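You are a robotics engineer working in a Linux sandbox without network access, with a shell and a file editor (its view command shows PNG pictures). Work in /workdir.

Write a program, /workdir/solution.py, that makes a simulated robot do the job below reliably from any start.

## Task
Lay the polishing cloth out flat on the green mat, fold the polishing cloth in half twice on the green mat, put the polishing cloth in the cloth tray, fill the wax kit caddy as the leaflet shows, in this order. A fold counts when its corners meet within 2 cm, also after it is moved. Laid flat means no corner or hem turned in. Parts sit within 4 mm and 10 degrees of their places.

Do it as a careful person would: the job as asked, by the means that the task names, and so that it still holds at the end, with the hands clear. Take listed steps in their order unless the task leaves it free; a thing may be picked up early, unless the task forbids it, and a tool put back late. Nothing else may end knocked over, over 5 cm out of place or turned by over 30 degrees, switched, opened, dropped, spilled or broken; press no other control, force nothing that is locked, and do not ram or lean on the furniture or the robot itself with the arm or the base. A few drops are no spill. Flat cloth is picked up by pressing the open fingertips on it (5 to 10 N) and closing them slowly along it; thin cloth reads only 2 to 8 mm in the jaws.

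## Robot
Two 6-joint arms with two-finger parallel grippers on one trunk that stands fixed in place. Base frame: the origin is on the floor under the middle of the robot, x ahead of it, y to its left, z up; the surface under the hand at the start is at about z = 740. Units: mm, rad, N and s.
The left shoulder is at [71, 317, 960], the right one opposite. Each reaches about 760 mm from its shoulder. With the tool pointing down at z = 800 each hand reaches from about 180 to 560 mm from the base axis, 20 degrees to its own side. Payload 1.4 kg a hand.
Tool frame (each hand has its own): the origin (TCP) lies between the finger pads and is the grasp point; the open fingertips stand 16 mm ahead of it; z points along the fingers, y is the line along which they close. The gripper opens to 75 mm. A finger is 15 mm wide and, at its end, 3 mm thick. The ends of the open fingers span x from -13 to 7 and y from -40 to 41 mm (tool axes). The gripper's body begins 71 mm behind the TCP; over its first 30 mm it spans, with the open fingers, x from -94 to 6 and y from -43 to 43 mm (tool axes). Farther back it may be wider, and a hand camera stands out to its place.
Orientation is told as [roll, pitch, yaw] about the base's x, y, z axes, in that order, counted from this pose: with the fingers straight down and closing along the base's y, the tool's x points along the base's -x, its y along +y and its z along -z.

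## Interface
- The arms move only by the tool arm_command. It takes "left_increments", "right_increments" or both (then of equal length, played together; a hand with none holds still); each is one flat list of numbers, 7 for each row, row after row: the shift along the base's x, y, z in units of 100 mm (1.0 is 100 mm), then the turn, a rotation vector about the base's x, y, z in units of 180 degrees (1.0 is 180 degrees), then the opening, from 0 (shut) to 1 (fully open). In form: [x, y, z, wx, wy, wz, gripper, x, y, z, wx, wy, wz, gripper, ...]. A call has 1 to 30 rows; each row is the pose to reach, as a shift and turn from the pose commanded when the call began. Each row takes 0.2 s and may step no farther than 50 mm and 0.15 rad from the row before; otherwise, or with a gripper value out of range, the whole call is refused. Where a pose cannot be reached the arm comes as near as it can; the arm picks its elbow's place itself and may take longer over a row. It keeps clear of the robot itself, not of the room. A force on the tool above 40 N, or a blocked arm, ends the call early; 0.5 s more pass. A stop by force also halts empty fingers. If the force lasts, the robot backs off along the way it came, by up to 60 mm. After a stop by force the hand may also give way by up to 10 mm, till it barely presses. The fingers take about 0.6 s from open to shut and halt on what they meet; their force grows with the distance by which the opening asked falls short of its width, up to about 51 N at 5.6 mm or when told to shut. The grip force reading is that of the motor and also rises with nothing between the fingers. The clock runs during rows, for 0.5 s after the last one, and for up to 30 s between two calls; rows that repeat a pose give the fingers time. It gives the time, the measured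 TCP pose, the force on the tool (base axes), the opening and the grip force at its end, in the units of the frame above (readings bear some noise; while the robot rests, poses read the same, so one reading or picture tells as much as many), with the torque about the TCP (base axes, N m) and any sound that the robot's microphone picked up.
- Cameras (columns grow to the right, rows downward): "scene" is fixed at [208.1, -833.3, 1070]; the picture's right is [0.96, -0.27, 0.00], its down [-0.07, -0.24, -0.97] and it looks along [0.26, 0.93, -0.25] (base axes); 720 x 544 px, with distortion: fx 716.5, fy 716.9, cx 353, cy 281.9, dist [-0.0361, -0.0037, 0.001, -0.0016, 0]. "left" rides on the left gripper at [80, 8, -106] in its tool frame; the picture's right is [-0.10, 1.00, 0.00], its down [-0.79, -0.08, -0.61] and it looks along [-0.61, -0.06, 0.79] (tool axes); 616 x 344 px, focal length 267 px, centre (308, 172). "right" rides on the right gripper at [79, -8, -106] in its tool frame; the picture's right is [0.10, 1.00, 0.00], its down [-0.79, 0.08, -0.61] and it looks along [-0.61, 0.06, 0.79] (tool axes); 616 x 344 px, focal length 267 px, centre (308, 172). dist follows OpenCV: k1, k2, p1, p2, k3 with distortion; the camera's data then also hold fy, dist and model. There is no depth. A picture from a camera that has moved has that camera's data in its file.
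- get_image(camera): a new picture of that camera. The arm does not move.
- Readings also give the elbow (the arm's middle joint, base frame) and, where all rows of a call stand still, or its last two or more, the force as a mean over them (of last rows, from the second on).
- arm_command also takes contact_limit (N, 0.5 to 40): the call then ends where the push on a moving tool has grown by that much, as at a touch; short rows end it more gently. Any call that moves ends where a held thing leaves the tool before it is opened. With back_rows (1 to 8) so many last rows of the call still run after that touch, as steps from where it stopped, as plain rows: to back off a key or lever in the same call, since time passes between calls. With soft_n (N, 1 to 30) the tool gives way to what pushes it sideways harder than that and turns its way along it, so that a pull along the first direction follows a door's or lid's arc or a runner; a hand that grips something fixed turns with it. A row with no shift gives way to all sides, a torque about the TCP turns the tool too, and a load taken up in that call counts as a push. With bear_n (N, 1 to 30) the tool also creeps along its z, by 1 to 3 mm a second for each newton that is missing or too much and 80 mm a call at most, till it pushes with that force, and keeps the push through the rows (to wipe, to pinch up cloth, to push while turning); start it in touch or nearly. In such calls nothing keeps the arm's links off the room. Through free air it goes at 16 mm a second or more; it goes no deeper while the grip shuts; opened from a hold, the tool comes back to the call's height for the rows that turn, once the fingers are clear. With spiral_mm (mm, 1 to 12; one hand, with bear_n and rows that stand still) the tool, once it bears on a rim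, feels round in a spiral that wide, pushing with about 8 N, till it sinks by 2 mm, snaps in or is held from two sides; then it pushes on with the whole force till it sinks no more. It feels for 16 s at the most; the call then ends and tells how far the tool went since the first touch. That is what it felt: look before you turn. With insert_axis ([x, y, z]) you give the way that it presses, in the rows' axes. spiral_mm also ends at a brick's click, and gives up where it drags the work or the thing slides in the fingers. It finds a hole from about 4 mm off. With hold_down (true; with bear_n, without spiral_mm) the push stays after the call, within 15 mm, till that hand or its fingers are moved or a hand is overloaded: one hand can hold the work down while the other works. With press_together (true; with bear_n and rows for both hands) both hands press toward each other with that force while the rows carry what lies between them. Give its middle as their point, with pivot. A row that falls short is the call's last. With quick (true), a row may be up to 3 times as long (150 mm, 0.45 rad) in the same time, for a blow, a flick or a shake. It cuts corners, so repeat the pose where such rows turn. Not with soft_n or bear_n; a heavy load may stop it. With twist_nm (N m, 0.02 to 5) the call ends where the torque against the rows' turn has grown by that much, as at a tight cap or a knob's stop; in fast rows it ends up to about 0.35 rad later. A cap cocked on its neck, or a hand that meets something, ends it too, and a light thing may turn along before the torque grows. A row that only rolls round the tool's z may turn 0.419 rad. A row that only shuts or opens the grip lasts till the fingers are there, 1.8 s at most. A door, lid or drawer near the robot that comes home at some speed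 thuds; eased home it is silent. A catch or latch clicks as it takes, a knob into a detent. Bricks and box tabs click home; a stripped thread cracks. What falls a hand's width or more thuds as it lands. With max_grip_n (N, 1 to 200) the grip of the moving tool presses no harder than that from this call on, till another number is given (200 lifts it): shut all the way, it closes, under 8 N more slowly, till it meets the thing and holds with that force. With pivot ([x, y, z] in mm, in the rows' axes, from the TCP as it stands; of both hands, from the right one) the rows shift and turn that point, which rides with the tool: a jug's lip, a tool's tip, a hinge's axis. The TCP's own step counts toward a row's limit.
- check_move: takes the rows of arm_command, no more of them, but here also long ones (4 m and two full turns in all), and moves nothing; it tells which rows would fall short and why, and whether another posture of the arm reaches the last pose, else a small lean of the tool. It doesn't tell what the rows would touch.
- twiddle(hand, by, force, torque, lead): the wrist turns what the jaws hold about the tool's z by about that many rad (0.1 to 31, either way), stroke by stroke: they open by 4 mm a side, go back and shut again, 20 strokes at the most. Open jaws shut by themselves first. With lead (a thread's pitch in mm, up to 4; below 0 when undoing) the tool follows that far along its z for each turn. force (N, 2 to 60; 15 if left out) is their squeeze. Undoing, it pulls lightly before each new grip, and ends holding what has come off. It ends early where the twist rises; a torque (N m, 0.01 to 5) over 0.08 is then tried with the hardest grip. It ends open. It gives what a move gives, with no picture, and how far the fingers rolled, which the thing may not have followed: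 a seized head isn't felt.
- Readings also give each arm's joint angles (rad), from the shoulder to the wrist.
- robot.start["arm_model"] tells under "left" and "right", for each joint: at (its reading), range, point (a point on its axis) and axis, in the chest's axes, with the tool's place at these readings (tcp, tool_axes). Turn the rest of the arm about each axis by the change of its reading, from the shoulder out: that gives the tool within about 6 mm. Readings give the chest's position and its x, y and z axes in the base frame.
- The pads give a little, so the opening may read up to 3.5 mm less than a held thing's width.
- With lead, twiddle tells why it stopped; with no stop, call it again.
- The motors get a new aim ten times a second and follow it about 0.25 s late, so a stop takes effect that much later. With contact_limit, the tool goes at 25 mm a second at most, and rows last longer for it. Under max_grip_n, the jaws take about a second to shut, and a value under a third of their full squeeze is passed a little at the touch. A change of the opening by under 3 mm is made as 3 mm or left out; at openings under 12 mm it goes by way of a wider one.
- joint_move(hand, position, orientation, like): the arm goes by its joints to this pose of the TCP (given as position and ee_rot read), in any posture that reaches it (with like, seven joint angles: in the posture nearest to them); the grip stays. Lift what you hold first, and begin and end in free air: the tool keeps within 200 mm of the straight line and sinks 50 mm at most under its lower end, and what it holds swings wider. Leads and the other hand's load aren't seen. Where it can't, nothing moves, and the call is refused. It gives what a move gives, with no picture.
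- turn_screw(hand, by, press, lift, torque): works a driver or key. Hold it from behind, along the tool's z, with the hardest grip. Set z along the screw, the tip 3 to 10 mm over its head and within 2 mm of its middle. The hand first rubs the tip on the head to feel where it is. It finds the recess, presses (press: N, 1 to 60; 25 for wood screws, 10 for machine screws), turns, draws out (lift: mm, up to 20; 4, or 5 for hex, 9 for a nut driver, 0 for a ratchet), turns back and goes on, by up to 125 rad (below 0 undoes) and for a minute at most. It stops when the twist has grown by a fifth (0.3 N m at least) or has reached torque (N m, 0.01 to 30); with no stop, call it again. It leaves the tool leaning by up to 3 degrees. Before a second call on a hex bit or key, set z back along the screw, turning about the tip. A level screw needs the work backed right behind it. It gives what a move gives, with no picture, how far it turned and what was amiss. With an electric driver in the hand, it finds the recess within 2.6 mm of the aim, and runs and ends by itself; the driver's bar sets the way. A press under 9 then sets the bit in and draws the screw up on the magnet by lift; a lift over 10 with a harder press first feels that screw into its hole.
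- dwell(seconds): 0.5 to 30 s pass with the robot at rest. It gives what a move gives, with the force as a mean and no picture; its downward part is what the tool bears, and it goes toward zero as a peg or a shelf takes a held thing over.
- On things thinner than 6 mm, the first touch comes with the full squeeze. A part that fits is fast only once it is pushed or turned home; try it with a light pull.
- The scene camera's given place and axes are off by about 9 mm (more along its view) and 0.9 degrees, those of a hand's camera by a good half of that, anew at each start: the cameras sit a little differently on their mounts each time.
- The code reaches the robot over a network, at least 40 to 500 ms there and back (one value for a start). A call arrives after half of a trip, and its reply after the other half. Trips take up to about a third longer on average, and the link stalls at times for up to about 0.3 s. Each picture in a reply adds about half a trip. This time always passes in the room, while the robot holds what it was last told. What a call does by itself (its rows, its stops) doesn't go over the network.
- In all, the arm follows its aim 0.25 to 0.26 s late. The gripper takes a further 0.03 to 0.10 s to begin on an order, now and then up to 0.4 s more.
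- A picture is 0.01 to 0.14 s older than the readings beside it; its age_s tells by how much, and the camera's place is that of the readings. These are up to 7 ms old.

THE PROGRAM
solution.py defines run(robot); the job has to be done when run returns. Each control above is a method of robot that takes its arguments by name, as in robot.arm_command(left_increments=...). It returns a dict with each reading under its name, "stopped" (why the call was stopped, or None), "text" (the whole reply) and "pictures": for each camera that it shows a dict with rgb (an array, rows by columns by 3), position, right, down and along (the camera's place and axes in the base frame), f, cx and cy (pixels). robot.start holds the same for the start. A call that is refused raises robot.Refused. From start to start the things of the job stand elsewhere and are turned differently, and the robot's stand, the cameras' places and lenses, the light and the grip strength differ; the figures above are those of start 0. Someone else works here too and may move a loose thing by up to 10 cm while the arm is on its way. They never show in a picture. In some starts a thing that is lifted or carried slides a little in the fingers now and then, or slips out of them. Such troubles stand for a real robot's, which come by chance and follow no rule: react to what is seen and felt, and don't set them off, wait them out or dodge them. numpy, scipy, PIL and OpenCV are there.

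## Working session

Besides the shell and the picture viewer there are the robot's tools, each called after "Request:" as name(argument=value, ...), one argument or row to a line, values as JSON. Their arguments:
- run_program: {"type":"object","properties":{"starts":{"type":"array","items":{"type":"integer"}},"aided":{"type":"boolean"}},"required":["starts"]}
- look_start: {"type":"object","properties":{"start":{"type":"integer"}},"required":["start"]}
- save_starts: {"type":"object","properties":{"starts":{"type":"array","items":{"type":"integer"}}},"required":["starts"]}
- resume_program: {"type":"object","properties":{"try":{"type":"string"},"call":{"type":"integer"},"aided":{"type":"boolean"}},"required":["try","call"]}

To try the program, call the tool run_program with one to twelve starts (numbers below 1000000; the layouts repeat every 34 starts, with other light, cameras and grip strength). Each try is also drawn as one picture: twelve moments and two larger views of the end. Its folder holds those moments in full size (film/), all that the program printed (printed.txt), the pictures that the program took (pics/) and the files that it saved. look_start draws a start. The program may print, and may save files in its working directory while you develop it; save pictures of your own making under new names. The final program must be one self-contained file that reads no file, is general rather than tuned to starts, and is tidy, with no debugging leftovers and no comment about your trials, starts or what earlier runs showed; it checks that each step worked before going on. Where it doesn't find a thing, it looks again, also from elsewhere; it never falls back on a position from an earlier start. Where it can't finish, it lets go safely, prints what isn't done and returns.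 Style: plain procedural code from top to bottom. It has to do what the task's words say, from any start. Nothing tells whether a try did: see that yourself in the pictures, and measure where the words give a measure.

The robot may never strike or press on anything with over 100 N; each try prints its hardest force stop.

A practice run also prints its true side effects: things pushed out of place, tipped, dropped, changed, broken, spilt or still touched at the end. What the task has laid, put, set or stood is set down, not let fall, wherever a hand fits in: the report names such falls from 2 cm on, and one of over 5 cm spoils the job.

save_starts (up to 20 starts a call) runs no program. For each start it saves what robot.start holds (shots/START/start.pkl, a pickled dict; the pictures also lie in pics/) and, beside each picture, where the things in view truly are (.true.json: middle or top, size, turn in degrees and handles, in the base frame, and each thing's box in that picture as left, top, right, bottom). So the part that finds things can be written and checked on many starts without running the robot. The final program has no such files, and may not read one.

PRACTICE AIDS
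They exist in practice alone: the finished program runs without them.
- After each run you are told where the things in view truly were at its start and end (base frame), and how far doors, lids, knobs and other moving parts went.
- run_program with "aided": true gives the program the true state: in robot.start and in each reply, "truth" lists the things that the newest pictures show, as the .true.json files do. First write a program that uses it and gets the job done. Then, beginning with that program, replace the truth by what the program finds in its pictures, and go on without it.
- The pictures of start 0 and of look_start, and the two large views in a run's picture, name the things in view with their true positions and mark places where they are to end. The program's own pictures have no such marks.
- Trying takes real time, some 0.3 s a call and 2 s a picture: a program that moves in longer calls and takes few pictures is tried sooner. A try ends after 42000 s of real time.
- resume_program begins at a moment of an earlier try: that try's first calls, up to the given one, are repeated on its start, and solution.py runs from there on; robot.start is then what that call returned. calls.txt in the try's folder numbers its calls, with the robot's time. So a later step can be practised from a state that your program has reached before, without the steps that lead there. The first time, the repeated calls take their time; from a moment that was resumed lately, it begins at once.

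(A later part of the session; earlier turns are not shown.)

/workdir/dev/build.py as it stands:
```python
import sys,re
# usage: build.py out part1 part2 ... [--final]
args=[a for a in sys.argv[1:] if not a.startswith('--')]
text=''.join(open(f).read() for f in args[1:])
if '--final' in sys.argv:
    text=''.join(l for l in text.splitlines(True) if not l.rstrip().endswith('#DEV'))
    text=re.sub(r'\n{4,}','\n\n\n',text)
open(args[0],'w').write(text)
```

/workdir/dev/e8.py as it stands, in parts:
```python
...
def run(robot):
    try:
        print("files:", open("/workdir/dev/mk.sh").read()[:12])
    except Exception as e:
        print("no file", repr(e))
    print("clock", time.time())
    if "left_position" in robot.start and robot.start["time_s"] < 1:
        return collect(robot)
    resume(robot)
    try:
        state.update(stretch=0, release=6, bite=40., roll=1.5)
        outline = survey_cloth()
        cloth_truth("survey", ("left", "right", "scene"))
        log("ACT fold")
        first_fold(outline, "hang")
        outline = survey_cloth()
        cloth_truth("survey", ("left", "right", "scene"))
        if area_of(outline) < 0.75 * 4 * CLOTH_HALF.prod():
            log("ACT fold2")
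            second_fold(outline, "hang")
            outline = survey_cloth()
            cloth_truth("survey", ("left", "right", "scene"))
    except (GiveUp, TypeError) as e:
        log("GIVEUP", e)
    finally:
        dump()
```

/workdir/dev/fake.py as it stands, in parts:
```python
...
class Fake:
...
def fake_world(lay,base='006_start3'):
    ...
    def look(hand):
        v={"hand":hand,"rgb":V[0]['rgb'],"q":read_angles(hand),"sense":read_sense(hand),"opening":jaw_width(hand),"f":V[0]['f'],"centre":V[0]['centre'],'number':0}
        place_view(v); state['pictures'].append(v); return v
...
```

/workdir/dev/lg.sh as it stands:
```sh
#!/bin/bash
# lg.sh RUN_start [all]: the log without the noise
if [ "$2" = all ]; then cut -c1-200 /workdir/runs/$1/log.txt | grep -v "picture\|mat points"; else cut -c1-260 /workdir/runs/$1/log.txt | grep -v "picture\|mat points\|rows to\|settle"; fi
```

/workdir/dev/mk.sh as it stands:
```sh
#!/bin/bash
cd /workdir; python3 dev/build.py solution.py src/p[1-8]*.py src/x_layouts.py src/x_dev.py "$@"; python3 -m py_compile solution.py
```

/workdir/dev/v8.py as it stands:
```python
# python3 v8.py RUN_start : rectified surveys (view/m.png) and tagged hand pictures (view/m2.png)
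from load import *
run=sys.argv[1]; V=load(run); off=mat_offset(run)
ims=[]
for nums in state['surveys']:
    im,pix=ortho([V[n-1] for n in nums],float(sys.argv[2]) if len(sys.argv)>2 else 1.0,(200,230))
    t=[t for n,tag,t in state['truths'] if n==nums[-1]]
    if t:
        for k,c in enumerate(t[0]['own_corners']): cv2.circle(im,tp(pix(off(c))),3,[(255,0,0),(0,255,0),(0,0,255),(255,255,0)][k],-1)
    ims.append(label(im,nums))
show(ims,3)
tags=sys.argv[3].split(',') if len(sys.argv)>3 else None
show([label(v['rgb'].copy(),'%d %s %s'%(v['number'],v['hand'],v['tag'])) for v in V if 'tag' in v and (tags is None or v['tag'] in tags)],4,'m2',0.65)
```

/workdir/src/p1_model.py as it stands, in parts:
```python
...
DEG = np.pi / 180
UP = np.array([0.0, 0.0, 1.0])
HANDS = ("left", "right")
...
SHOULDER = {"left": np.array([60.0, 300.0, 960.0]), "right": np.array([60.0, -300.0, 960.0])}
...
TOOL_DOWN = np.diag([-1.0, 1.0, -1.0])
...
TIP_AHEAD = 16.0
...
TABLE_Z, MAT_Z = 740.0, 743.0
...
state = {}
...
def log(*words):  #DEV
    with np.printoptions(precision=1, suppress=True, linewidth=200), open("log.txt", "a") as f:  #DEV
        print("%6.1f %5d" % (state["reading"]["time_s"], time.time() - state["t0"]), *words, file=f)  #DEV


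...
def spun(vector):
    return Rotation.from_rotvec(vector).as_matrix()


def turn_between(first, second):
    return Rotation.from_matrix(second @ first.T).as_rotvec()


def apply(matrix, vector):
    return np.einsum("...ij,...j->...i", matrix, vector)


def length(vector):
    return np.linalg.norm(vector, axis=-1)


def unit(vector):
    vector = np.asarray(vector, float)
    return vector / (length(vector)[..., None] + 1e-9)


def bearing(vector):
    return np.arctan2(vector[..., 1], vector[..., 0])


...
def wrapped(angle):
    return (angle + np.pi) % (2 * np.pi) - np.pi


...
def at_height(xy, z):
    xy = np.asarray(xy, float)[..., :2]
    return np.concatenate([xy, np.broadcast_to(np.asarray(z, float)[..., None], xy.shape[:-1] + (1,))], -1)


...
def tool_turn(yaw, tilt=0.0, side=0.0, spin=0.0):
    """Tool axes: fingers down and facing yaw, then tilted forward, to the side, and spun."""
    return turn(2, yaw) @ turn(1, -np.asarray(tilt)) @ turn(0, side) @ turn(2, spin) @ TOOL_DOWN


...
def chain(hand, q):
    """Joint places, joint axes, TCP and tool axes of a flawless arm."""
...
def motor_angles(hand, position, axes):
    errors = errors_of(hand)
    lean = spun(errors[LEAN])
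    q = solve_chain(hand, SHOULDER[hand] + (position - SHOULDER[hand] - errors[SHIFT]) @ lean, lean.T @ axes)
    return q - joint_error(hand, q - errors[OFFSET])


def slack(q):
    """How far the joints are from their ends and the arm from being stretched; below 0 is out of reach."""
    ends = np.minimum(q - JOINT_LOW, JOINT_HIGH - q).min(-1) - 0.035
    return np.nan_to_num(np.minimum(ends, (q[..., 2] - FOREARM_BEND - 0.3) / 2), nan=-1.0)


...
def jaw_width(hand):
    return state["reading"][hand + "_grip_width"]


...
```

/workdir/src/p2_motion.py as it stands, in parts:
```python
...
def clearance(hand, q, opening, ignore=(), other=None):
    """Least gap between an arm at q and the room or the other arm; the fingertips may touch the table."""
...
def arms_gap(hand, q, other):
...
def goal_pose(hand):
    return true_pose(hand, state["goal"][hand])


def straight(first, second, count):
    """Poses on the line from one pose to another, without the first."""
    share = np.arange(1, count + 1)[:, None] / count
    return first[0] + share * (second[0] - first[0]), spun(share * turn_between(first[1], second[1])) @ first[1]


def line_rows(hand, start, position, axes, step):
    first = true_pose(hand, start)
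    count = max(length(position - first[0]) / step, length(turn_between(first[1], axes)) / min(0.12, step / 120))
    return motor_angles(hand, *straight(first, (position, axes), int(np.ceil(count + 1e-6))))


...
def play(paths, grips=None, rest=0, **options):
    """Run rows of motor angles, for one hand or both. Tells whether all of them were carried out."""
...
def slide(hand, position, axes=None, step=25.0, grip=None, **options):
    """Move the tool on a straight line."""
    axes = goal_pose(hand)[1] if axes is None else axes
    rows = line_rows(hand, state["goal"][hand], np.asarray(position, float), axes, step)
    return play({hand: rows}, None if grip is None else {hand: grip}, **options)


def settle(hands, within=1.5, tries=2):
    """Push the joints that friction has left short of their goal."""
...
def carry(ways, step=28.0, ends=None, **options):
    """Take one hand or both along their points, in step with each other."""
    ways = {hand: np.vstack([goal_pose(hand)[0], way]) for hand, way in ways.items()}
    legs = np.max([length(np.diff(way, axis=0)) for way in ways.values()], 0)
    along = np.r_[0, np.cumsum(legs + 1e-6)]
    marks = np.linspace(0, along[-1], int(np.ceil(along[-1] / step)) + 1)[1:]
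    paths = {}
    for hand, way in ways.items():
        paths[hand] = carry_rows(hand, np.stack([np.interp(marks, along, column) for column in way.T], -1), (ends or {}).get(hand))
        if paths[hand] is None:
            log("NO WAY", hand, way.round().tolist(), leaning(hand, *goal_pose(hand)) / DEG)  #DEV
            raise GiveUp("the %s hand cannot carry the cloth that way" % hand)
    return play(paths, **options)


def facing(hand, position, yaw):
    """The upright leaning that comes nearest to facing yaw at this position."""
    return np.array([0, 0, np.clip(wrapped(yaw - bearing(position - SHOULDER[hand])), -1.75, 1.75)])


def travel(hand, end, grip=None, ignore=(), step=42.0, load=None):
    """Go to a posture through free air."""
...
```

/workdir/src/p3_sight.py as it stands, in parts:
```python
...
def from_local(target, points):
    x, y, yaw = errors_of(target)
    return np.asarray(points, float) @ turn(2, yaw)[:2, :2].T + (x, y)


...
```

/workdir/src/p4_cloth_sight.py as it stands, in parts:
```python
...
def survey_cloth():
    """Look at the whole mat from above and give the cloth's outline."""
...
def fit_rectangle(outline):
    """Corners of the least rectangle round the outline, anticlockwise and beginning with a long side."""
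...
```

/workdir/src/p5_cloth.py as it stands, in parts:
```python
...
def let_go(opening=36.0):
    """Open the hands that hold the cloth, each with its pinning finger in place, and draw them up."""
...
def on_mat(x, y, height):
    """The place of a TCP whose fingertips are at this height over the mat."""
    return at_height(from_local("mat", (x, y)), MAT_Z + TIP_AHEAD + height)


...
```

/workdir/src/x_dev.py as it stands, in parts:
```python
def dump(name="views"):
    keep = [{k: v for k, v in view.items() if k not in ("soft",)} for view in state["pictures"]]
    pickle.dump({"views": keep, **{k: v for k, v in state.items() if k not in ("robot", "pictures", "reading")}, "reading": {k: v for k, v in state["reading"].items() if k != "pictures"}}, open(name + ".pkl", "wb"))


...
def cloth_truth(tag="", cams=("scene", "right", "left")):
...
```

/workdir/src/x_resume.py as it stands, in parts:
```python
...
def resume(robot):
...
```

```bash
cd /workdir; dev/lg.sh 013_start3 all; cd dev; python3 v8.py 013_start3
```

```text
 371.4     2 resume left [-0.1 -1.3 -0.  -1.   0.3 -0.6]
 371.4     2 resume right [ 0.  -0.5  1.4  0.5  0.7  0. ]
 374.3     8   left 10 rows to [429.7 302.  812. ] off [-0.2 -1.7 -1.7] F [-0.9, -0.6, 1.7] w 49.9  
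 379.1    15   right 19 rows to [424.5  -6.  812. ] off [ 2.2 -2.8  7.9] F [-7.0, -7.7, 0.6] w 50.5  
 380.6    18   left 3 rows to [429.7 302.  774. ] off [ 0.1 -0.7 -0.6] F [0.7, 0.2, 1.4] w 49.9  
 380.6    18   right 3 rows to [424.5  -6.  774. ] off [-0.8 -2.9  7.9] F [0.8, 0.0, 1.9] w 50.5  
 381.8    20   settle [array([-0.3, -0.7, -0.8]), array([-4.7, -5.4,  1. ])]
 382.9    21   settle [array([-0.3, -0.7, -0.8]), array([-2.4, -4.8,  2.6])]
 384.3    25   left 2 rows to [429.7 302.  760. ] off [-0.5 -0.5  3.1] F [-0.6, -1.3, 5.1] w 49.9  
 384.3    25   right 2 rows to [424.5  -6.  760. ] off [-0.5 -3.8  5.4] F [0.4, 0.5, 1.2] w 50.5  
 389.1    49   left 17 rows to [429.7 302.  760. ] off [ 0.6 -0.3  4.7] F [0.7, 0.4, 1.2] w 27.9 stopped in row 9 (left hand): the held thing left the tool; the commanded pose is now the measured one 
 389.1    49   right 17 rows to [424.5  -6.  760. ] off [-3.9 -3.5  1.6] F [2.4, 2.0, 0.2] w 27.6 stopped in row 9 (left hand): the held thing left the tool; the commanded pose is now the measured one
 389.1    49   TEXT ['stopped in row 9 (left hand): the held thing left the tool; the commanded pose is now the measured one']
 389.1    64 TRUTH shut [[147, 184, 1], [136, -166, 17], [-140, -177, 1], [-134, 167, 1]] open 0.97 top 17.0 sides [351. 277. 344. 282.] diag [461. 429.]
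 392.6    76   left 4 rows to [429.7 302.  807. ] off [-1.7 -0.9 -5.9] F [2.5, -0.9, -3.1] w 2.2  
 392.6    76   right 4 rows to [424.5  -6.  807. ] off [ 0.3 -1.2 -7.7] F [-1.1, -0.2, -1.8] w 2.8  
 393.8    82 RESYNC left [-1.7 -0.9 -5.9] [-1.4 -1.4 -4. ] [ 0.3 -0.9 -0.8  0.8 -0.3 -0.1] [ 0.1 -0.  -1.6] [0.044, -0.025, -1.618] None
 395.0    89 RESYNC right [ 0.3 -1.2 -7.7] [-0.6 -2.  -5.6] [ 0.1 -0.8 -1.1  0.9 -0.6  0.2] [-0.1 -0.1  1.5] [-0.056, -0.105, 1.501] None
 395.0    89 RIDGE [2.2, 2.8]
 398.0   108   left 10 rows to [276.7 304.6 924. ] off [ 0.1 -0.  -1.1] F [2.5, 0.2, 1.0] w 2.2  
 398.0   108   right 10 rows to [271.6  -5.5 924. ] off [-0.9 -4.9 -3.8] F [5.4, 6.3, 1.4] w 2.8  
 398.0   112 TRUTH hanging [[-131, 182, 30], [-130, -165, 35], [-156, -177, 28], [-134, 169, 33]] open 0.1 top 176.0 sides [347.  29. 347.  14.] diag [360. 334.]
 403.2   144   left 11 rows to [426.7 302.1 765. ] off [-7.8  0.1  1.8] F [-6.7, 0.8, 2.5] w 2.2  
 403.2   144   right 11 rows to [421.5  -8.  765. ] off [-1.   1.2  2.6] F [-8.0, -7.8, 2.0] w 2.8  
 403.2   149 TRUTH held [[-90, 160, 1], [-103, -149, 1], [-126, -173, 1], [-130, 173, 1]] open 0.46 top 26.0 sides [309.  33. 346.  42.] diag [335. 323.]
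 406.7   169   left 3 rows to [426.6 302.1 768. ] off [-2.8 -0.7  0.4] F [-2.4, -0.2, -0.7] w 30.1  
 406.7   169   right 3 rows to [421.4  -8.1 767.9] off [0.2 1.6 2. ] F [-4.3, -2.4, -0.1] w 29.8  
 409.9   186   left 4 rows to [426.6 302.1 845. ] off [-1.  -0.1 -3.5] F [-1.3, -1.4, -1.5] w 30.1  
 409.9   186   right 4 rows to [421.4  -8.  844.9] off [-0.5 -2.2 -4.3] F [-5.3, -4.7, -2.4] w 29.8  
 414.7   193   right 19 rows to [ 218.8 -455.4 1051.1] off [-0.3 -0.  -0.3] F [3.2, -1.8, 3.8] w 29.8  
 417.6   199   left 8 rows to [ 382.3   74.9 1040.2] off [-0.7 -1.3 -3.1] F [3.8, -5.7, 1.0] w 74.7  
 422.0   207   left 14 rows to [371.4 179.7 966.5] off [ 0.4 -1.2  1.9] F [0.7, -0.1, 0.6] w 74.7  
 425.5   213   left 10 rows to [425.4 163.6 967.9] off [1.6 0.1 0.7] F [-0.7, -0.5, 1.3] w 74.7  
 425.5   217 TRUTH survey [[-91, 160, 1], [-103, -149, 1], [-126, -174, 2], [-130, 173, 1]] open 0.5 top 19.0 sides [309.  34. 347.  41.] diag [336. 323.]
 428.8   221   left 5 rows to [362.1 150.  812. ] off [-0.7  2.1 -2.3] F [1.0, -0.2, -0.3] w 69.8  
 430.3   223   left 3 rows to [362.1 150.  774. ] off [0.9 0.2 2.1] F [-2.3, 1.3, 2.3] w 69.8  
 431.5   226   settle [array([-0.2,  0.7, -0.6])]
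 432.9   232   left 2 rows to [362.1 150.  760. ] off [-0.1  0.8  3.6] F [-0.9, 0.5, 4.8] w 69.8  
 439.0   291   left 19 rows to [362.1 150.  760. ] off [0.5 2.2 2.3] F [-2.7, 2.6, 11.6] w 2.2  
 439.0   303 TRUTH shut [[-91, 160, 1], [-103, -148, 1], [-136, -150, 9], [-126, 146, 1]] open 0.41 top 36.0 sides [308.  34. 296.  38.] diag [313. 295.]
 441.9   318   left 4 rows to [362.1 150.  807. ] off [  0.6   1.7 -17.9] F [0.1, 1.2, -2.4] w 2.2  
 443.1   327 RESYNC left [  0.6   1.7 -17.9] [ 0.2  2.8 -2.9] [-0.2 -1.  -0.3  0.2 -0.1 -0. ] [-0.  -0.1 -0.1] [-0.029, -0.035, -0.05] None
 443.1   327 RIDGE [2.2]
 445.8   348   left 9 rows to [360.6  55.2 954. ] off [1.  1.3 0.4] F [-8.1, 6.4, -3.9] w 2.2  
 445.8   351 TRUTH hanging [[18, -43, 5], [-99, -123, 1], [-114, -85, 24], [-110, -61, 54]] open 0.14 top 211.0 sides [142.  47.  39. 138.] diag [140.  82.]
 450.7   380   left 13 rows to [363.6 235.1 767. ] off [ 1.6 -2.2  1.6] F [2.1, -2.8, 3.1] w 2.2  
 450.7   384 TRUTH held [[21, -49, 4], [-27, -126, 1], [-116, -68, 5], [-108, -7, 11]] open 0.26 top 62.0 sides [ 91. 106.  62. 136.] diag [138. 144.]
 453.5   402   left 3 rows to [363.4 235.2 770. ] off [-2.7  1.4  0. ] F [2.6, -0.7, -2.5] w 30.4  
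 455.9   413   left 4 rows to [363.4 235.2 847. ] off [-0.9 -0.1 -2.1] F [1.1, 0.1, -3.7] w 30.4  
 460.9   422   left 19 rows to [ 382.3   74.9 1040.2] off [-0.2  0.5 -3.3] F [-1.1, 2.8, -2.8] w 74.7  
 465.5   432   left 14 rows to [371.4 179.6 966.5] off [ 0.2 -1.7  1.3] F [-8.5, 4.1, -2.2] w 74.7  
 469.1   440   left 10 rows to [425.4 163.6 967.9] off [ 0.3 -1.6  1.2] F [-5.9, 0.5, -2.2] w 74.7  
 469.1   443 TRUTH survey [[21, -48, 5], [-29, -126, 1], [-117, -69, 1], [-108, -9, 11]] open 0.28 top 58.0 sides [ 93. 105.  61. 135.] diag [140. 142.]
```

View /workdir/view/m2.png

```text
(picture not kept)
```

View /workdir/view/m.png

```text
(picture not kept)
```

```bash
cd /workdir
cat > dev/e11.py <<'E'
def resync(hand):
    _, _, position, axes = chain(hand, state["aim"][hand])
    rot = Rotation.from_matrix(axes @ TOOL_DOWN.T).as_euler("xyz")
    state["reading"] = state["robot"].joint_move(hand=hand, position=position.tolist(), orientation=rot.tolist(), like=state["reading"][hand + "_joint angles"])


def pose_for(hand, xy, yaw, wish=0.0):
    tilt = np.arange(-40, 43, 2) * DEG
    axes = tool_turn(yaw, tilt)
    touch = apply(axes, np.c_[5.5 * np.clip(tilt * 20, -1, 1), 0 * tilt, 0 * tilt + TIP_AHEAD])
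    place = at_height(xy, MAT_Z + 3) - touch
    ok = np.min([slack(motor_angles(hand, place + rise * UP, axes)) for rise in (-25, 0, 50)], 0) > 0.01
    k = np.argmin(np.where(ok, np.abs(tilt - wish), 9))
    log("pose", hand, place[k], tilt[k] / DEG, ok[k])
    return place[k], axes[k]


def ridge(poses, opening, shifts=None, bear=7, count=12):
    shifts = shifts or {hand: np.zeros(3) for hand in poses}
    for hand, (p, a) in poses.items():
        state["holding"][hand] = {"sweep": 0}
        travel(hand, motor_angles(hand, p + 50 * UP, a), opening[hand], ignore=("arm",) if shifts[hand].any() or len(state["pictures"]) > 3 else ())
    play({hand: line_rows(hand, state["goal"][hand], p + 14 * UP, a, 16) for hand, (p, a) in poses.items()})
    settle(poses, 2.0, 2)
    play({hand: line_rows(hand, state["goal"][hand], p - 2 * UP, a, 8) for hand, (p, a) in poses.items()})
    for hand in poses:
        look(hand)["tag"] = "pinch"
    for _ in range(3):
        n = int(max(jaw_width(hand) for hand in poses) / 4.2) + 1
        paths = {hand: np.vstack([[state["goal"][hand]] * 3, motor_angles(hand, *straight(goal_pose(hand), (p + shifts[hand] - 2 * UP, a), n))]) for hand, (p, a) in poses.items()}
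        if play(paths, {hand: np.r_[[jaw_width(hand)] * 3, np.linspace(jaw_width(hand), 0, n + 1)[1:]] for hand in poses}, rest=1, bear_n=bear):
            break
    for hand in poses:
        look(hand)["tag"] = "shut"
    cloth_truth("shut")
    play({hand: line_rows(hand, state["goal"][hand], p + shifts[hand] + 45 * UP, a, 14) for hand, (p, a) in poses.items()})
    for hand in poses:
        resync(hand)
    log("RIDGE", [jaw_width(hand) for hand in poses])


def probe(poses):
    increments = {}
    for hand, (p, a) in poses.items():
        _, _, origin, origin_axes = chain(hand, state["aim"][hand])
        _, _, p, a = chain(hand, motor_angles(hand, p, a))
        increments[hand + "_increments"] = np.r_[(p - origin) / 100, turn_between(origin_axes, a) / np.pi, 0.6].tolist()
    return state["robot"].check_move(**increments)["text"]


def rigid(start, moves, step=20.0):
    """Both hands shift together, each keeping its axes."""
    along = np.r_[0, np.cumsum(length(np.diff(np.vstack([start, moves]), axis=0)))]
    marks = np.linspace(0, along[-1], int(along[-1] / step) + 2)[1:]
    shift = np.stack([np.interp(marks, along, c) for c in np.vstack([start, moves]).T], -1) - start
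    paths = {hand: motor_angles(hand, goal_pose(hand)[0] + shift, goal_pose(hand)[1]) for hand in HANDS}
    log("slack", [slack(rows).min() for rows in paths.values()])
    return play(paths)


def run(robot):
    resume(robot)
    try:
        yaws = {"left": -np.pi / 2, "right": np.pi / 2}
        ridge({hand: pose_for(hand, from_local("mat", (5, y)), yaws[hand]) for hand, y in (("left", 158), ("right", -150))}, {"left": 50., "right": 50.})

        def through(stops, step=22):
            ways = {hand: [on_mat(x, y, height) for x, height in stops] for hand, y in (("left", 158), ("right", -152))}
            carry(ways, step, {hand: facing(hand, ways[hand][-1], yaws[hand]) for hand in HANDS})

        through([(30, 120), (130, 150)])
        cloth_truth("hanging")
        through([(130, 135), (70, 112), (20, 70), (-30, 25), (-85, 8)])
        cloth_truth("held")
        let_go(30)
        outline = survey_cloth()
        cloth_truth("survey", ("left", "right", "scene"))
        corners = fit_rectangle(outline)
        middle = corners.mean(0)
        band = outline[np.abs(outline[:, 1] - middle[1]) < 15]
        near, far = band[:, 0].min(), band[:, 0].max()
        log("strip", near, far, middle)
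        left = pose_for("left", (near + 10, middle[1]), 0.0, 38 * DEG)
        right = pose_for("right", (far - 28 + 21, middle[1]), np.pi / 2, 30 * DEG)
        travel("left", motor_angles("left", left[0] + 60 * UP, left[1]), 50.)
        travel("right", motor_angles("right", right[0] + 60 * UP + (40, -100, 0), right[1]), 42., ignore=("arm",))
        for closer in (-20, 0, 10, 21, 30, 40):
            log("PROBE", right[0][0] - closer - left[0][0], probe({"left": (left[0] + 50 * UP, left[1]), "right": (right[0] + (-closer, 0, 50), right[1])}))
        ridge({"left": left, "right": right}, {"left": 50., "right": 42.}, {"left": np.zeros(3), "right": np.array([-21., 0, 0])})
        rigid(np.array([0, 0, 45.]), np.array([[0, 0, 120], [0, 40, 185.]]))
        cloth_truth("hanging")
        for hand in HANDS:
            look(hand)["tag"] = "hanging"
        rigid(np.array([0, 40, 185.]), np.array([[0, 40, 165], [0, -25, 140], [0, -80, 90], [0, -140, 30], [0, -175, 12.]]))
        cloth_truth("held")
        for hand in HANDS:
            look(hand)["tag"] = "held"
        play({}, {hand: [12, 22, 30] for hand in HANDS})
        rigid(np.zeros(3), np.array([[0, 0, 70.]]))
        slide("right", goal_pose("right")[0] + (30, -120, 50))
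        state["holding"].clear()
        survey_cloth()
        cloth_truth("survey", ("left", "right", "scene"))
    except (GiveUp, TypeError, robot.Refused) as e:
        log("GIVEUP", repr(e))
    finally:
        dump()
E
dev/mk.sh src/x_resume.py dev/e11.py; cd dev; python3 - <<'E'
from fake import *
fake_world(3)
S.log=print
left = pose_for("left", (340, 150), 0.0, 38 * DEG)
right = pose_for("right", (455, 150), np.pi / 2, 30 * DEG)
for d in [(0,0,0),(0,40,185),(0,-25,140),(0,-175,12)]:
    ql,qr=motor_angles('left',left[0]+d,left[1]),motor_angles('right',right[0]+d,right[1])
    print(d,slack(ql),slack(qr),clearance('left',ql,50,('arm',)),clearance('right',qr,50,('arm',)),arms_gap('left',ql,qr))
E
```

```text
pose left [334.5 150.  762. ] 38.0 True
pose right [455.  145.6 762.3] 34.0 True
(0, 0, 0) 0.42560890886777625 0.0937715699033129 36.40980497292162 46.50343396250571 -3.6047247664702127
(0, 40, 185) 0.7382152195352726 -1.0 76.00690535249521 -99.0 nan
(0, -25, 140) 0.7377727234970682 -0.03635354811987149 49.50632185460791 154.01174178629233 -3.60460504304595
(0, -175, 12) 0.7021307124209216 0.5113603914337653 35.84439674414856 30.489635865485752 -3.650542010731982
```

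```bash
cd /workdir; python3 - <<'E'
p='/workdir/dev/e11.py'; s=open(p).read()
s=s.replace('''    paths = {hand: motor_angles(hand, goal_pose(hand)[0] + shift, goal_pose(hand)[1]) for hand in HANDS}
''','''    paths = {}
    for hand in HANDS:
        position, axes = goal_pose(hand)
        back = state.setdefault("base axes", {}).setdefault(hand, axes)
        extra = np.arange(0, 50, 2) * DEG
        options = motor_angles(hand, (position + shift)[:, None], spun(-extra[:, None] * back[:, 1]) @ back)
        need = np.argmax(slack(options) > 0.005, 1).astype(float)
        for k in range(len(need) - 2, -1, -1):
            need[k] = max(need[k], need[k + 1] - 2)
        for k in range(1, len(need)):
            need[k] = max(need[k], need[k - 1] - 2)
        paths[hand] = options[np.arange(len(need)), need.astype(int)]
        log("extra tilt", hand, need * 2)
''')
s=s.replace("through([(130, 135), (70, 112), (20, 70), (-30, 25), (-85, 8)])","through([(130, 135), (70, 112), (20, 70), (-40, 22), (-110, 8)])")
open(p,'w').write(s)
E
dev/mk.sh src/x_resume.py dev/e11.py; cd dev; python3 - <<'E'
from fake import *
fake_world(3)
S.log=print
left = pose_for("left", (305, 150), 0.0, 38 * DEG)
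right = pose_for("right", (420, 150), np.pi / 2, 30 * DEG)
for h,p in (('left',left),('right',right)):
    state['goal'][h]=state['aim'][h]=motor_angles(h,p[0]+45*UP,p[1])
S.play=lambda paths:[state['goal'].__setitem__(h,r[-1]) for h,r in paths.items()] and print(arms_gap('left',paths['left'],paths['right']).round(), [clearance(h,paths[h],10,('arm',)).min().round() for h in HANDS])
rigid(np.array([0, 0, 45.]), np.array([[0, 0, 120], [0, 40, 185.]]))
rigid(np.array([0, 40, 185.]), np.array([[0, 40, 165], [0, -25, 140], [0, -80, 90], [0, -140, 30], [0, -175, 12.]]))
E
```

```text
pose left [299.5 150.  762. ] 38.0 True
pose right [420.  146.8 762.6] 29.999999999999996 True
extra tilt left [0. 0. 0. 0. 0. 0. 0. 0.]
extra tilt right [ 0.  0.  0.  2.  6.  8. 12. 16.]
slack [np.float64(0.40321470829495853), np.float64(0.013871170645951308)]
[-4. -4. -4. -4. -3. -3. -2. -1.] [np.float64(10.0), np.float64(118.0)]
extra tilt left [0. 0. 0. 0. 0. 0. 0. 0. 0. 0. 0. 0. 0. 0. 0.]
extra tilt right [14. 10.  6.  2.  0.  0.  0.  0.  0.  0.  0.  0.  0.  0.  0.]
slack [np.float64(0.5934723913151659), np.float64(0.04418144975183305)]
[-2. -3. -3. -4. -4. -4. -4. -4. -4. -4. -4. -4. -4. -4. -4.] [np.float64(10.0), np.float64(40.0)]
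```

```bash
cd /workdir; sed -i 's/(-40, 22), (-110, 8)/(-35, 22), (-100, 8)/' dev/e11.py; dev/mk.sh src/x_resume.py dev/e11.py
```

```text
(no output)
```

Request:
resume_program(
  try="009_start3",
  call=191,
  aided=true,
)

```text
start 3: the program crashed; ended at 439 s after 34 calls; force stops 0; side effects: none; picture: runs/014_start3/film.png
truly, at the start (base frame, mm): polishing cloth middle [461.0, 136.0, 765.0], its own corners [[501.0, 185.0, 744.0], [548.0, 113.0, 752.0], [355.0, 112.0, 744.0], [479.0, 203.0, 761.0]], 25% lying open; green mat top [440.0, 150.0, 743.0], turned -90.0 degrees; tray top [440.0, -205.0, 744.0], turned -90.0 degrees; wax kit caddy middle [543.0, 599.0, 755.0], turned 85.0 degrees; polish bottle middle [718.0, 475.0, 797.0], turned -14.0 degrees; glass rinse bottle middle [418.0, 590.0, 795.0], turned -120.0 degrees; tire gel bottle middle [524.0, 403.0, 790.0], turned 97.0 degrees; detailing brush middle [611.0, 412.0, 806.0], turned -85.0 degrees; car wax tin middle [282.0, 429.0, 763.0], turned -79.0 degrees; buffing pad middle [313.0, 587.0, 767.0], turned 23.0 degrees; waxing pad middle [310.0, 513.0, 767.0], turned -75.0 degrees; cloth tray middle [440.0, -205.0, 754.0], turned -90.0 degrees
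truly, at the end (base frame, mm): polishing cloth middle [411.0, 154.0, 746.0], its own corners [[480.0, 330.0, 744.0], [469.0, -13.0, 762.0], [475.0, -26.0, 744.0], [461.0, 300.0, 757.0]], 50% lying open; green mat top [440.0, 150.0, 743.0], turned -90.0 degrees; wax kit caddy middle [543.0, 599.0, 755.0], turned 85.0 degrees; polish bottle middle [718.0, 475.0, 797.0], turned -14.0 degrees; glass rinse bottle middle [418.0, 590.0, 795.0], turned -120.0 degrees; tire gel bottle middle [524.0, 403.0, 790.0], turned 97.0 degrees; detailing brush middle [611.0, 412.0, 806.0], turned -85.0 degrees; car wax tin middle [282.0, 429.0, 763.0], turned -79.0 degrees; buffing pad middle [313.0, 587.0, 767.0], turned 23.0 degrees; waxing pad middle [310.0, 513.0, 767.0], turned -75.0 degrees; cloth tray middle [440.0, -205.0, 754.0], turned -90.0 degrees; leaflet middle [828.0, 80.0, 873.0], turned -87.0 degrees; drying block middle [611.0, 412.0, 755.0], turned -85.0 degrees
  r = _umath_linalg.det(a, signature=signature)
Traceback (most recent call last):
  File "solution.py", line 1440, in run
    log("PROBE", right[0][0] - closer - left[0][0], probe({"left": (left[0] + 50 * UP, left[1]), "right": (right[0] + (-closer, 0, 50), right[1])}))
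                                                    ~~~~~^^^^^^^^^^^^^^^^^^^^^^^^^^^^^^^^^^^^^^^^^^^^^^^^^^^^^^^^^^^^^^^^^^^^^^^^^^^^^^^^^^^^^^^^^^
  File "solution.py", line 1387, in probe
    increments[hand + "_increments"] = np.r_[(p - origin) / 100, turn_between(origin_axes, a) / np.pi, 0.6].tolist()
                                                                 ~~~~~~~~~~~~^^^^^^^^^^^^^^^^
  File "solution.py", line 81, in turn_between
    return Rotation.from_matrix(second @ first.T).as_rotvec()
           ~~~~~~~~~~~~~~~~~~~~^^^^^^^^^^^^^^^^^^
  File "scipy/spatial/transform/_rotation.pyx", line 1159, in scipy.spatial.transform._rotation.Rotation.from_matrix
numpy.linalg.LinAlgError: SVD did not converge
```

```bash
cd /workdir; grep -v "^left_\|^right_\|^chest\|^time" runs/014_start3/log.txt | cut -c1-250 | grep -v "picture\|mat points"; cd dev; python3 v8.py 014_start3
```

```text
 371.4     3 resume left [-0.1 -1.3 -0.  -1.   0.3 -0.6]
 371.4     3 resume right [ 0.  -0.5  1.4  0.5  0.7  0. ]
 371.4     3 pose left [431.7 302.  762. ] 0.0 True
 371.4     3 pose right [426.6  -6.  762. ] 0.0 True
 374.4     8   left 10 rows to [431.7 302.  812. ] off [ 0.3 -1.4 -0.2] F [1.8, -0.3, 2.0] w 49.9  
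 379.1    15   right 19 rows to [426.5  -6.  812. ] off [ 2.1 -2.8  7.8] F [-7.2, -6.3, -0.5] w 50.5  
 380.6    18   left 3 rows to [431.7 302.  776. ] off [-0.  -0.5 -0.7] F [0.5, 0.2, 1.7] w 49.9  
 380.6    18   right 3 rows to [426.5  -6.  776. ] off [-0.6 -3.4  8. ] F [-0.7, 0.7, 1.9] w 50.5  
 381.8    20   settle [array([-0. , -0.5, -0.7]), array([-4.3, -5.9,  0.5])]
 383.0    22   settle [array([-0. , -0.5, -0.7]), array([-3.1, -3.1,  2.3])]
 384.3    26   left 2 rows to [431.7 302.  760. ] off [ 0.2 -0.5  3. ] F [-0.7, -0.3, 4.5] w 49.9  
 384.3    26   right 2 rows to [426.5  -6.  760. ] off [-2.  -5.4  2.9] F [-3.6, -3.2, 2.4] w 50.5  
 395.0   102   left 17 rows to [431.7 302.  760. ] off [2.8 0.8 1.9] F [-1.5, -0.9, 10.9] w 7.4  
 395.0   102   right 17 rows to [426.5  -6.  760. ] off [-1.  -2.9 -2. ] F [-3.7, -2.7, 10.5] w 2.2  
 395.0   117 TRUTH shut [[143, 182, 1], [126, -166, 17], [-124, -175, 1], [-113, 175, 1]] open 0.88 top 18.0 sides [349. 251. 350. 256.] diag [446. 417.]
 398.6   129   left 4 rows to [431.7 302.  807. ] off [ -0.3  -0.6 -15.7] F [-0.6, -0.3, -2.2] w 6.8  
 398.6   129   right 4 rows to [426.5  -6.  807. ] off [ -0.5  -3.7 -33.7] F [-1.4, -1.3, -3.3] w 2.2  
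 400.9   140 RIDGE [6.8, 2.2]
 404.0   159   left 9 rows to [556.7 299.9 909. ] off [ 0.3 -1.8 -0.4] F [-11.5, 1.0, -2.6] w 6.8  
 404.0   159   right 9 rows to [551.5 -10.1 909. ] off [ -5.7  -1.6 -16.3] F [13.0, 8.9, 0.9] w 2.2  
 404.0   164 TRUTH hanging [[152, 182, 12], [149, -161, 21], [113, -177, 12], [112, 165, 18]] open 0.15 top 154.0 sides [343.  40. 342.  44.] diag [361. 328.]
 408.5   194   left 13 rows to [326.7 303.8 767. ] off [ 4.5 -0.7  0. ] F [5.5, 0.2, -1.7] w 6.8  
 408.5   194   right 13 rows to [321.5  -6.3 767. ] off [ 3.8 -1.  -0.8] F [6.8, 6.2, -1.0] w 2.2  
 408.5   199 TRUTH held [[38, 181, 1], [29, -163, 19], [35, -176, 1], [19, 151, 13]] open 0.48 top 20.0 sides [345.  23. 328.  37.] diag [357. 314.]
 410.7   213   left 3 rows to [326.6 303.8 770. ] off [-3.9  0.3 -2.7] F [0.0, -0.4, -2.9] w 30.1  
 410.7   213   right 3 rows to [321.4  -6.4 769.9] off [-2.1 -4.8 -3.5] F [-0.5, -1.1, -1.5] w 29.8  
 413.6   229   left 4 rows to [326.6 303.8 847. ] off [-1.5 -0.5 -0.9] F [0.0, 0.0, -2.5] w 30.1  
 413.6   229   right 4 rows to [321.4  -6.4 846.9] off [-0.7 -1.4 -4.1] F [-0.7, 0.3, -1.8] w 29.8  
 418.3   238   right 19 rows to [ 218.8 -455.4 1051.1] off [-0.9  0.8 -1.1] F [3.0, -2.4, 3.1] w 29.8  
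 421.2   245   left 8 rows to [ 382.3   74.9 1040.2] off [-1.7 -1.1  0.9] F [1.6, -1.1, 1.6] w 75.0  
 425.7   254   left 14 rows to [371.4 179.7 966.6] off [-0.6 -1.1  1. ] F [-5.9, 2.5, -3.0] w 75.0  
 429.3   261   left 10 rows to [425.4 163.6 967.9] off [2.3 0.6 1.4] F [0.1, -0.2, -0.1] w 75.0  
 429.3   264 TRUTH survey [[40, 180, 1], [29, -163, 19], [35, -176, 1], [21, 150, 14]] open 0.5 top 19.0 sides [344.  23. 327.  38.] diag [356. 313.]
 429.3   264 strip 319.09256133611575 469.09256133611564 [392.5 148.4]
 429.3   264 pose left [323.6 148.4 762. ] 38.0 True
 429.3   264 pose right [462.1 143.4 762.2] 36.0 True
 433.2   270   left 8 rows to [323.6 148.4 822. ] off [ 0.6  1.5 -0.8] F [3.2, -3.2, -1.6] w 49.9  
 438.4   279   right 21 rows to [502.   43.4 822.1] off [1.  0.8 3.7] F [-10.6, -7.4, -0.5] w 41.9  
```

View /workdir/view/m2.png

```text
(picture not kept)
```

View /workdir/view/m.png

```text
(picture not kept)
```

```bash
cd /workdir
python3 - <<'E'
p='/workdir/dev/e11.py'; s=open(p).read()
s=s.replace('''        _, _, p, a = chain(hand, motor_angles(hand, p, a))
''','''        _, _, p, a = chain(hand, motor_angles(hand, p, a))
        if np.isnan(p).any():
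            return "nan"
''')
s=s.replace('''def run(robot):
    resume(robot)
    try:
''','''def iron(hand, outer, way, opening, bear, stroke):
    way = unit(way)
    yaw = min((bearing(way) + np.pi / 2, bearing(way) - np.pi / 2), key=lambda yaw: abs(wrapped(yaw - bearing(outer - SHOULDER[hand][:2]))))
    p, a = pose_for(hand, outer - way * opening / 2, yaw)
    travel(hand, motor_angles(hand, p + 50 * UP, a), opening)
    slide(hand, p + 25 * UP)
    settle([hand], 2.0, 2)
    slide(hand, p - 2 * UP, step=10)
    look(hand)["tag"] = "iron"
    shift = at_height(way, 0) * stroke / 2
    n = int(stroke / 5)
    play({hand: np.vstack([[state["goal"][hand]] * 3, motor_angles(hand, *straight(goal_pose(hand), (p + shift - 2 * UP, a), n))])},
         {hand: np.r_[[opening] * 3, np.linspace(opening, opening + stroke, n + 1)[1:]]}, rest=8, bear_n=bear)
    look(hand)["tag"] = "ironed"
    cloth_truth("ironed")
    slide(hand, p + shift + 70 * UP)
    resync(hand)
    look(hand)["tag"] = "after"
    cloth_truth("after")


def run(robot):
    resume(robot)
    try:
        iron("left", from_local("mat", (-137, 166)), np.array([-1, 1.]), 22., 3, 35)
        iron("right", from_local("mat", (120, -143)), np.array([0.65, -1]), 15., 3, 38)
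        slide("right", goal_pose("right")[0] + (-120, -60, 30))
''')
s=s.replace('''ignore=("arm",) if shifts[hand].any() or len(state["pictures"]) > 3 else ())''','''ignore=("arm",) if len(state["pictures"]) > 12 else ())''')
s=s.replace("for closer in (-20, 0, 10, 21, 30, 40):","for closer in (0, 10, 21, 30, 40, 55):").replace("(-35, 22), (-100, 8)","(-40, 22), (-112, 8)")
s=s.replace("except (GiveUp, TypeError, robot.Refused) as e:","except Exception as e:")
s=s.replace('''log("PROBE", right[0][0] - closer - left[0][0], probe({"left": (left[0] + 50 * UP, left[1]), "right": (right[0] + (-closer, 0, 50), right[1])}))''','''log("PROBE", right[0][0] - closer - left[0][0], repr(probe({"left": (left[0] + 50 * UP, left[1]), "right": (right[0] + (-closer, 0, 50), right[1])})))''')
open(p,'w').write(s)
E
dev/mk.sh src/x_resume.py dev/e11.py
```

```text
(no output)
```

Request:
resume_program(
  try="009_start3",
  call=191,
  aided=true,
)

```text
start 3: the program ran to its end; ended at 532 s after 100 calls; force stops 0; side effects: none; picture: runs/015_start3/film.png
truly, at the start (base frame, mm): polishing cloth middle [461.0, 136.0, 765.0], its own corners [[501.0, 185.0, 744.0], [548.0, 113.0, 752.0], [355.0, 112.0, 744.0], [479.0, 203.0, 761.0]], 25% lying open; green mat top [440.0, 150.0, 743.0], turned -90.0 degrees; tray top [440.0, -205.0, 744.0], turned -90.0 degrees; wax kit caddy middle [543.0, 599.0, 755.0], turned 85.0 degrees; polish bottle middle [718.0, 475.0, 797.0], turned -14.0 degrees; glass rinse bottle middle [418.0, 590.0, 795.0], turned -120.0 degrees; tire gel bottle middle [524.0, 403.0, 790.0], turned 97.0 degrees; detailing brush middle [611.0, 412.0, 806.0], turned -85.0 degrees; car wax tin middle [282.0, 429.0, 763.0],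 turned -79.0 degrees; buffing pad middle [313.0, 587.0, 767.0], turned 23.0 degrees; waxing pad middle [310.0, 513.0, 767.0], turned -75.0 degrees; cloth tray middle [440.0, -205.0, 754.0], turned -90.0 degrees
truly, at the end (base frame, mm): polishing cloth middle [402.0, 153.0, 746.0], its own corners [[468.0, 330.0, 746.0], [471.0, -14.0, 756.0], [465.0, -30.0, 744.0], [455.0, 312.0, 751.0]], 50% lying open; green mat top [440.0, 150.0, 743.0], turned -90.0 degrees; tray top [440.0, -205.0, 744.0], turned -90.0 degrees; wax kit caddy middle [543.0, 599.0, 755.0], turned 85.0 degrees; polish bottle middle [718.0, 475.0, 797.0], turned -14.0 degrees; glass rinse bottle middle [418.0, 590.0, 795.0], turned -120.0 degrees; tire gel bottle middle [524.0, 403.0, 790.0], turned 97.0 degrees; detailing brush middle [611.0, 412.0, 806.0], turned -85.0 degrees; car wax tin middle [282.0, 429.0, 763.0], turned -79.0 degrees; buffing pad middle [313.0, 587.0, 767.0], turned 23.0 degrees; waxing pad middle [310.0, 513.0, 767.0], turned -75.0 degrees; cloth tray middle [440.0, -205.0, 754.0], turned -90.0 degrees; drying block middle [611.0, 412.0, 755.0], turned -85.0 degrees
```

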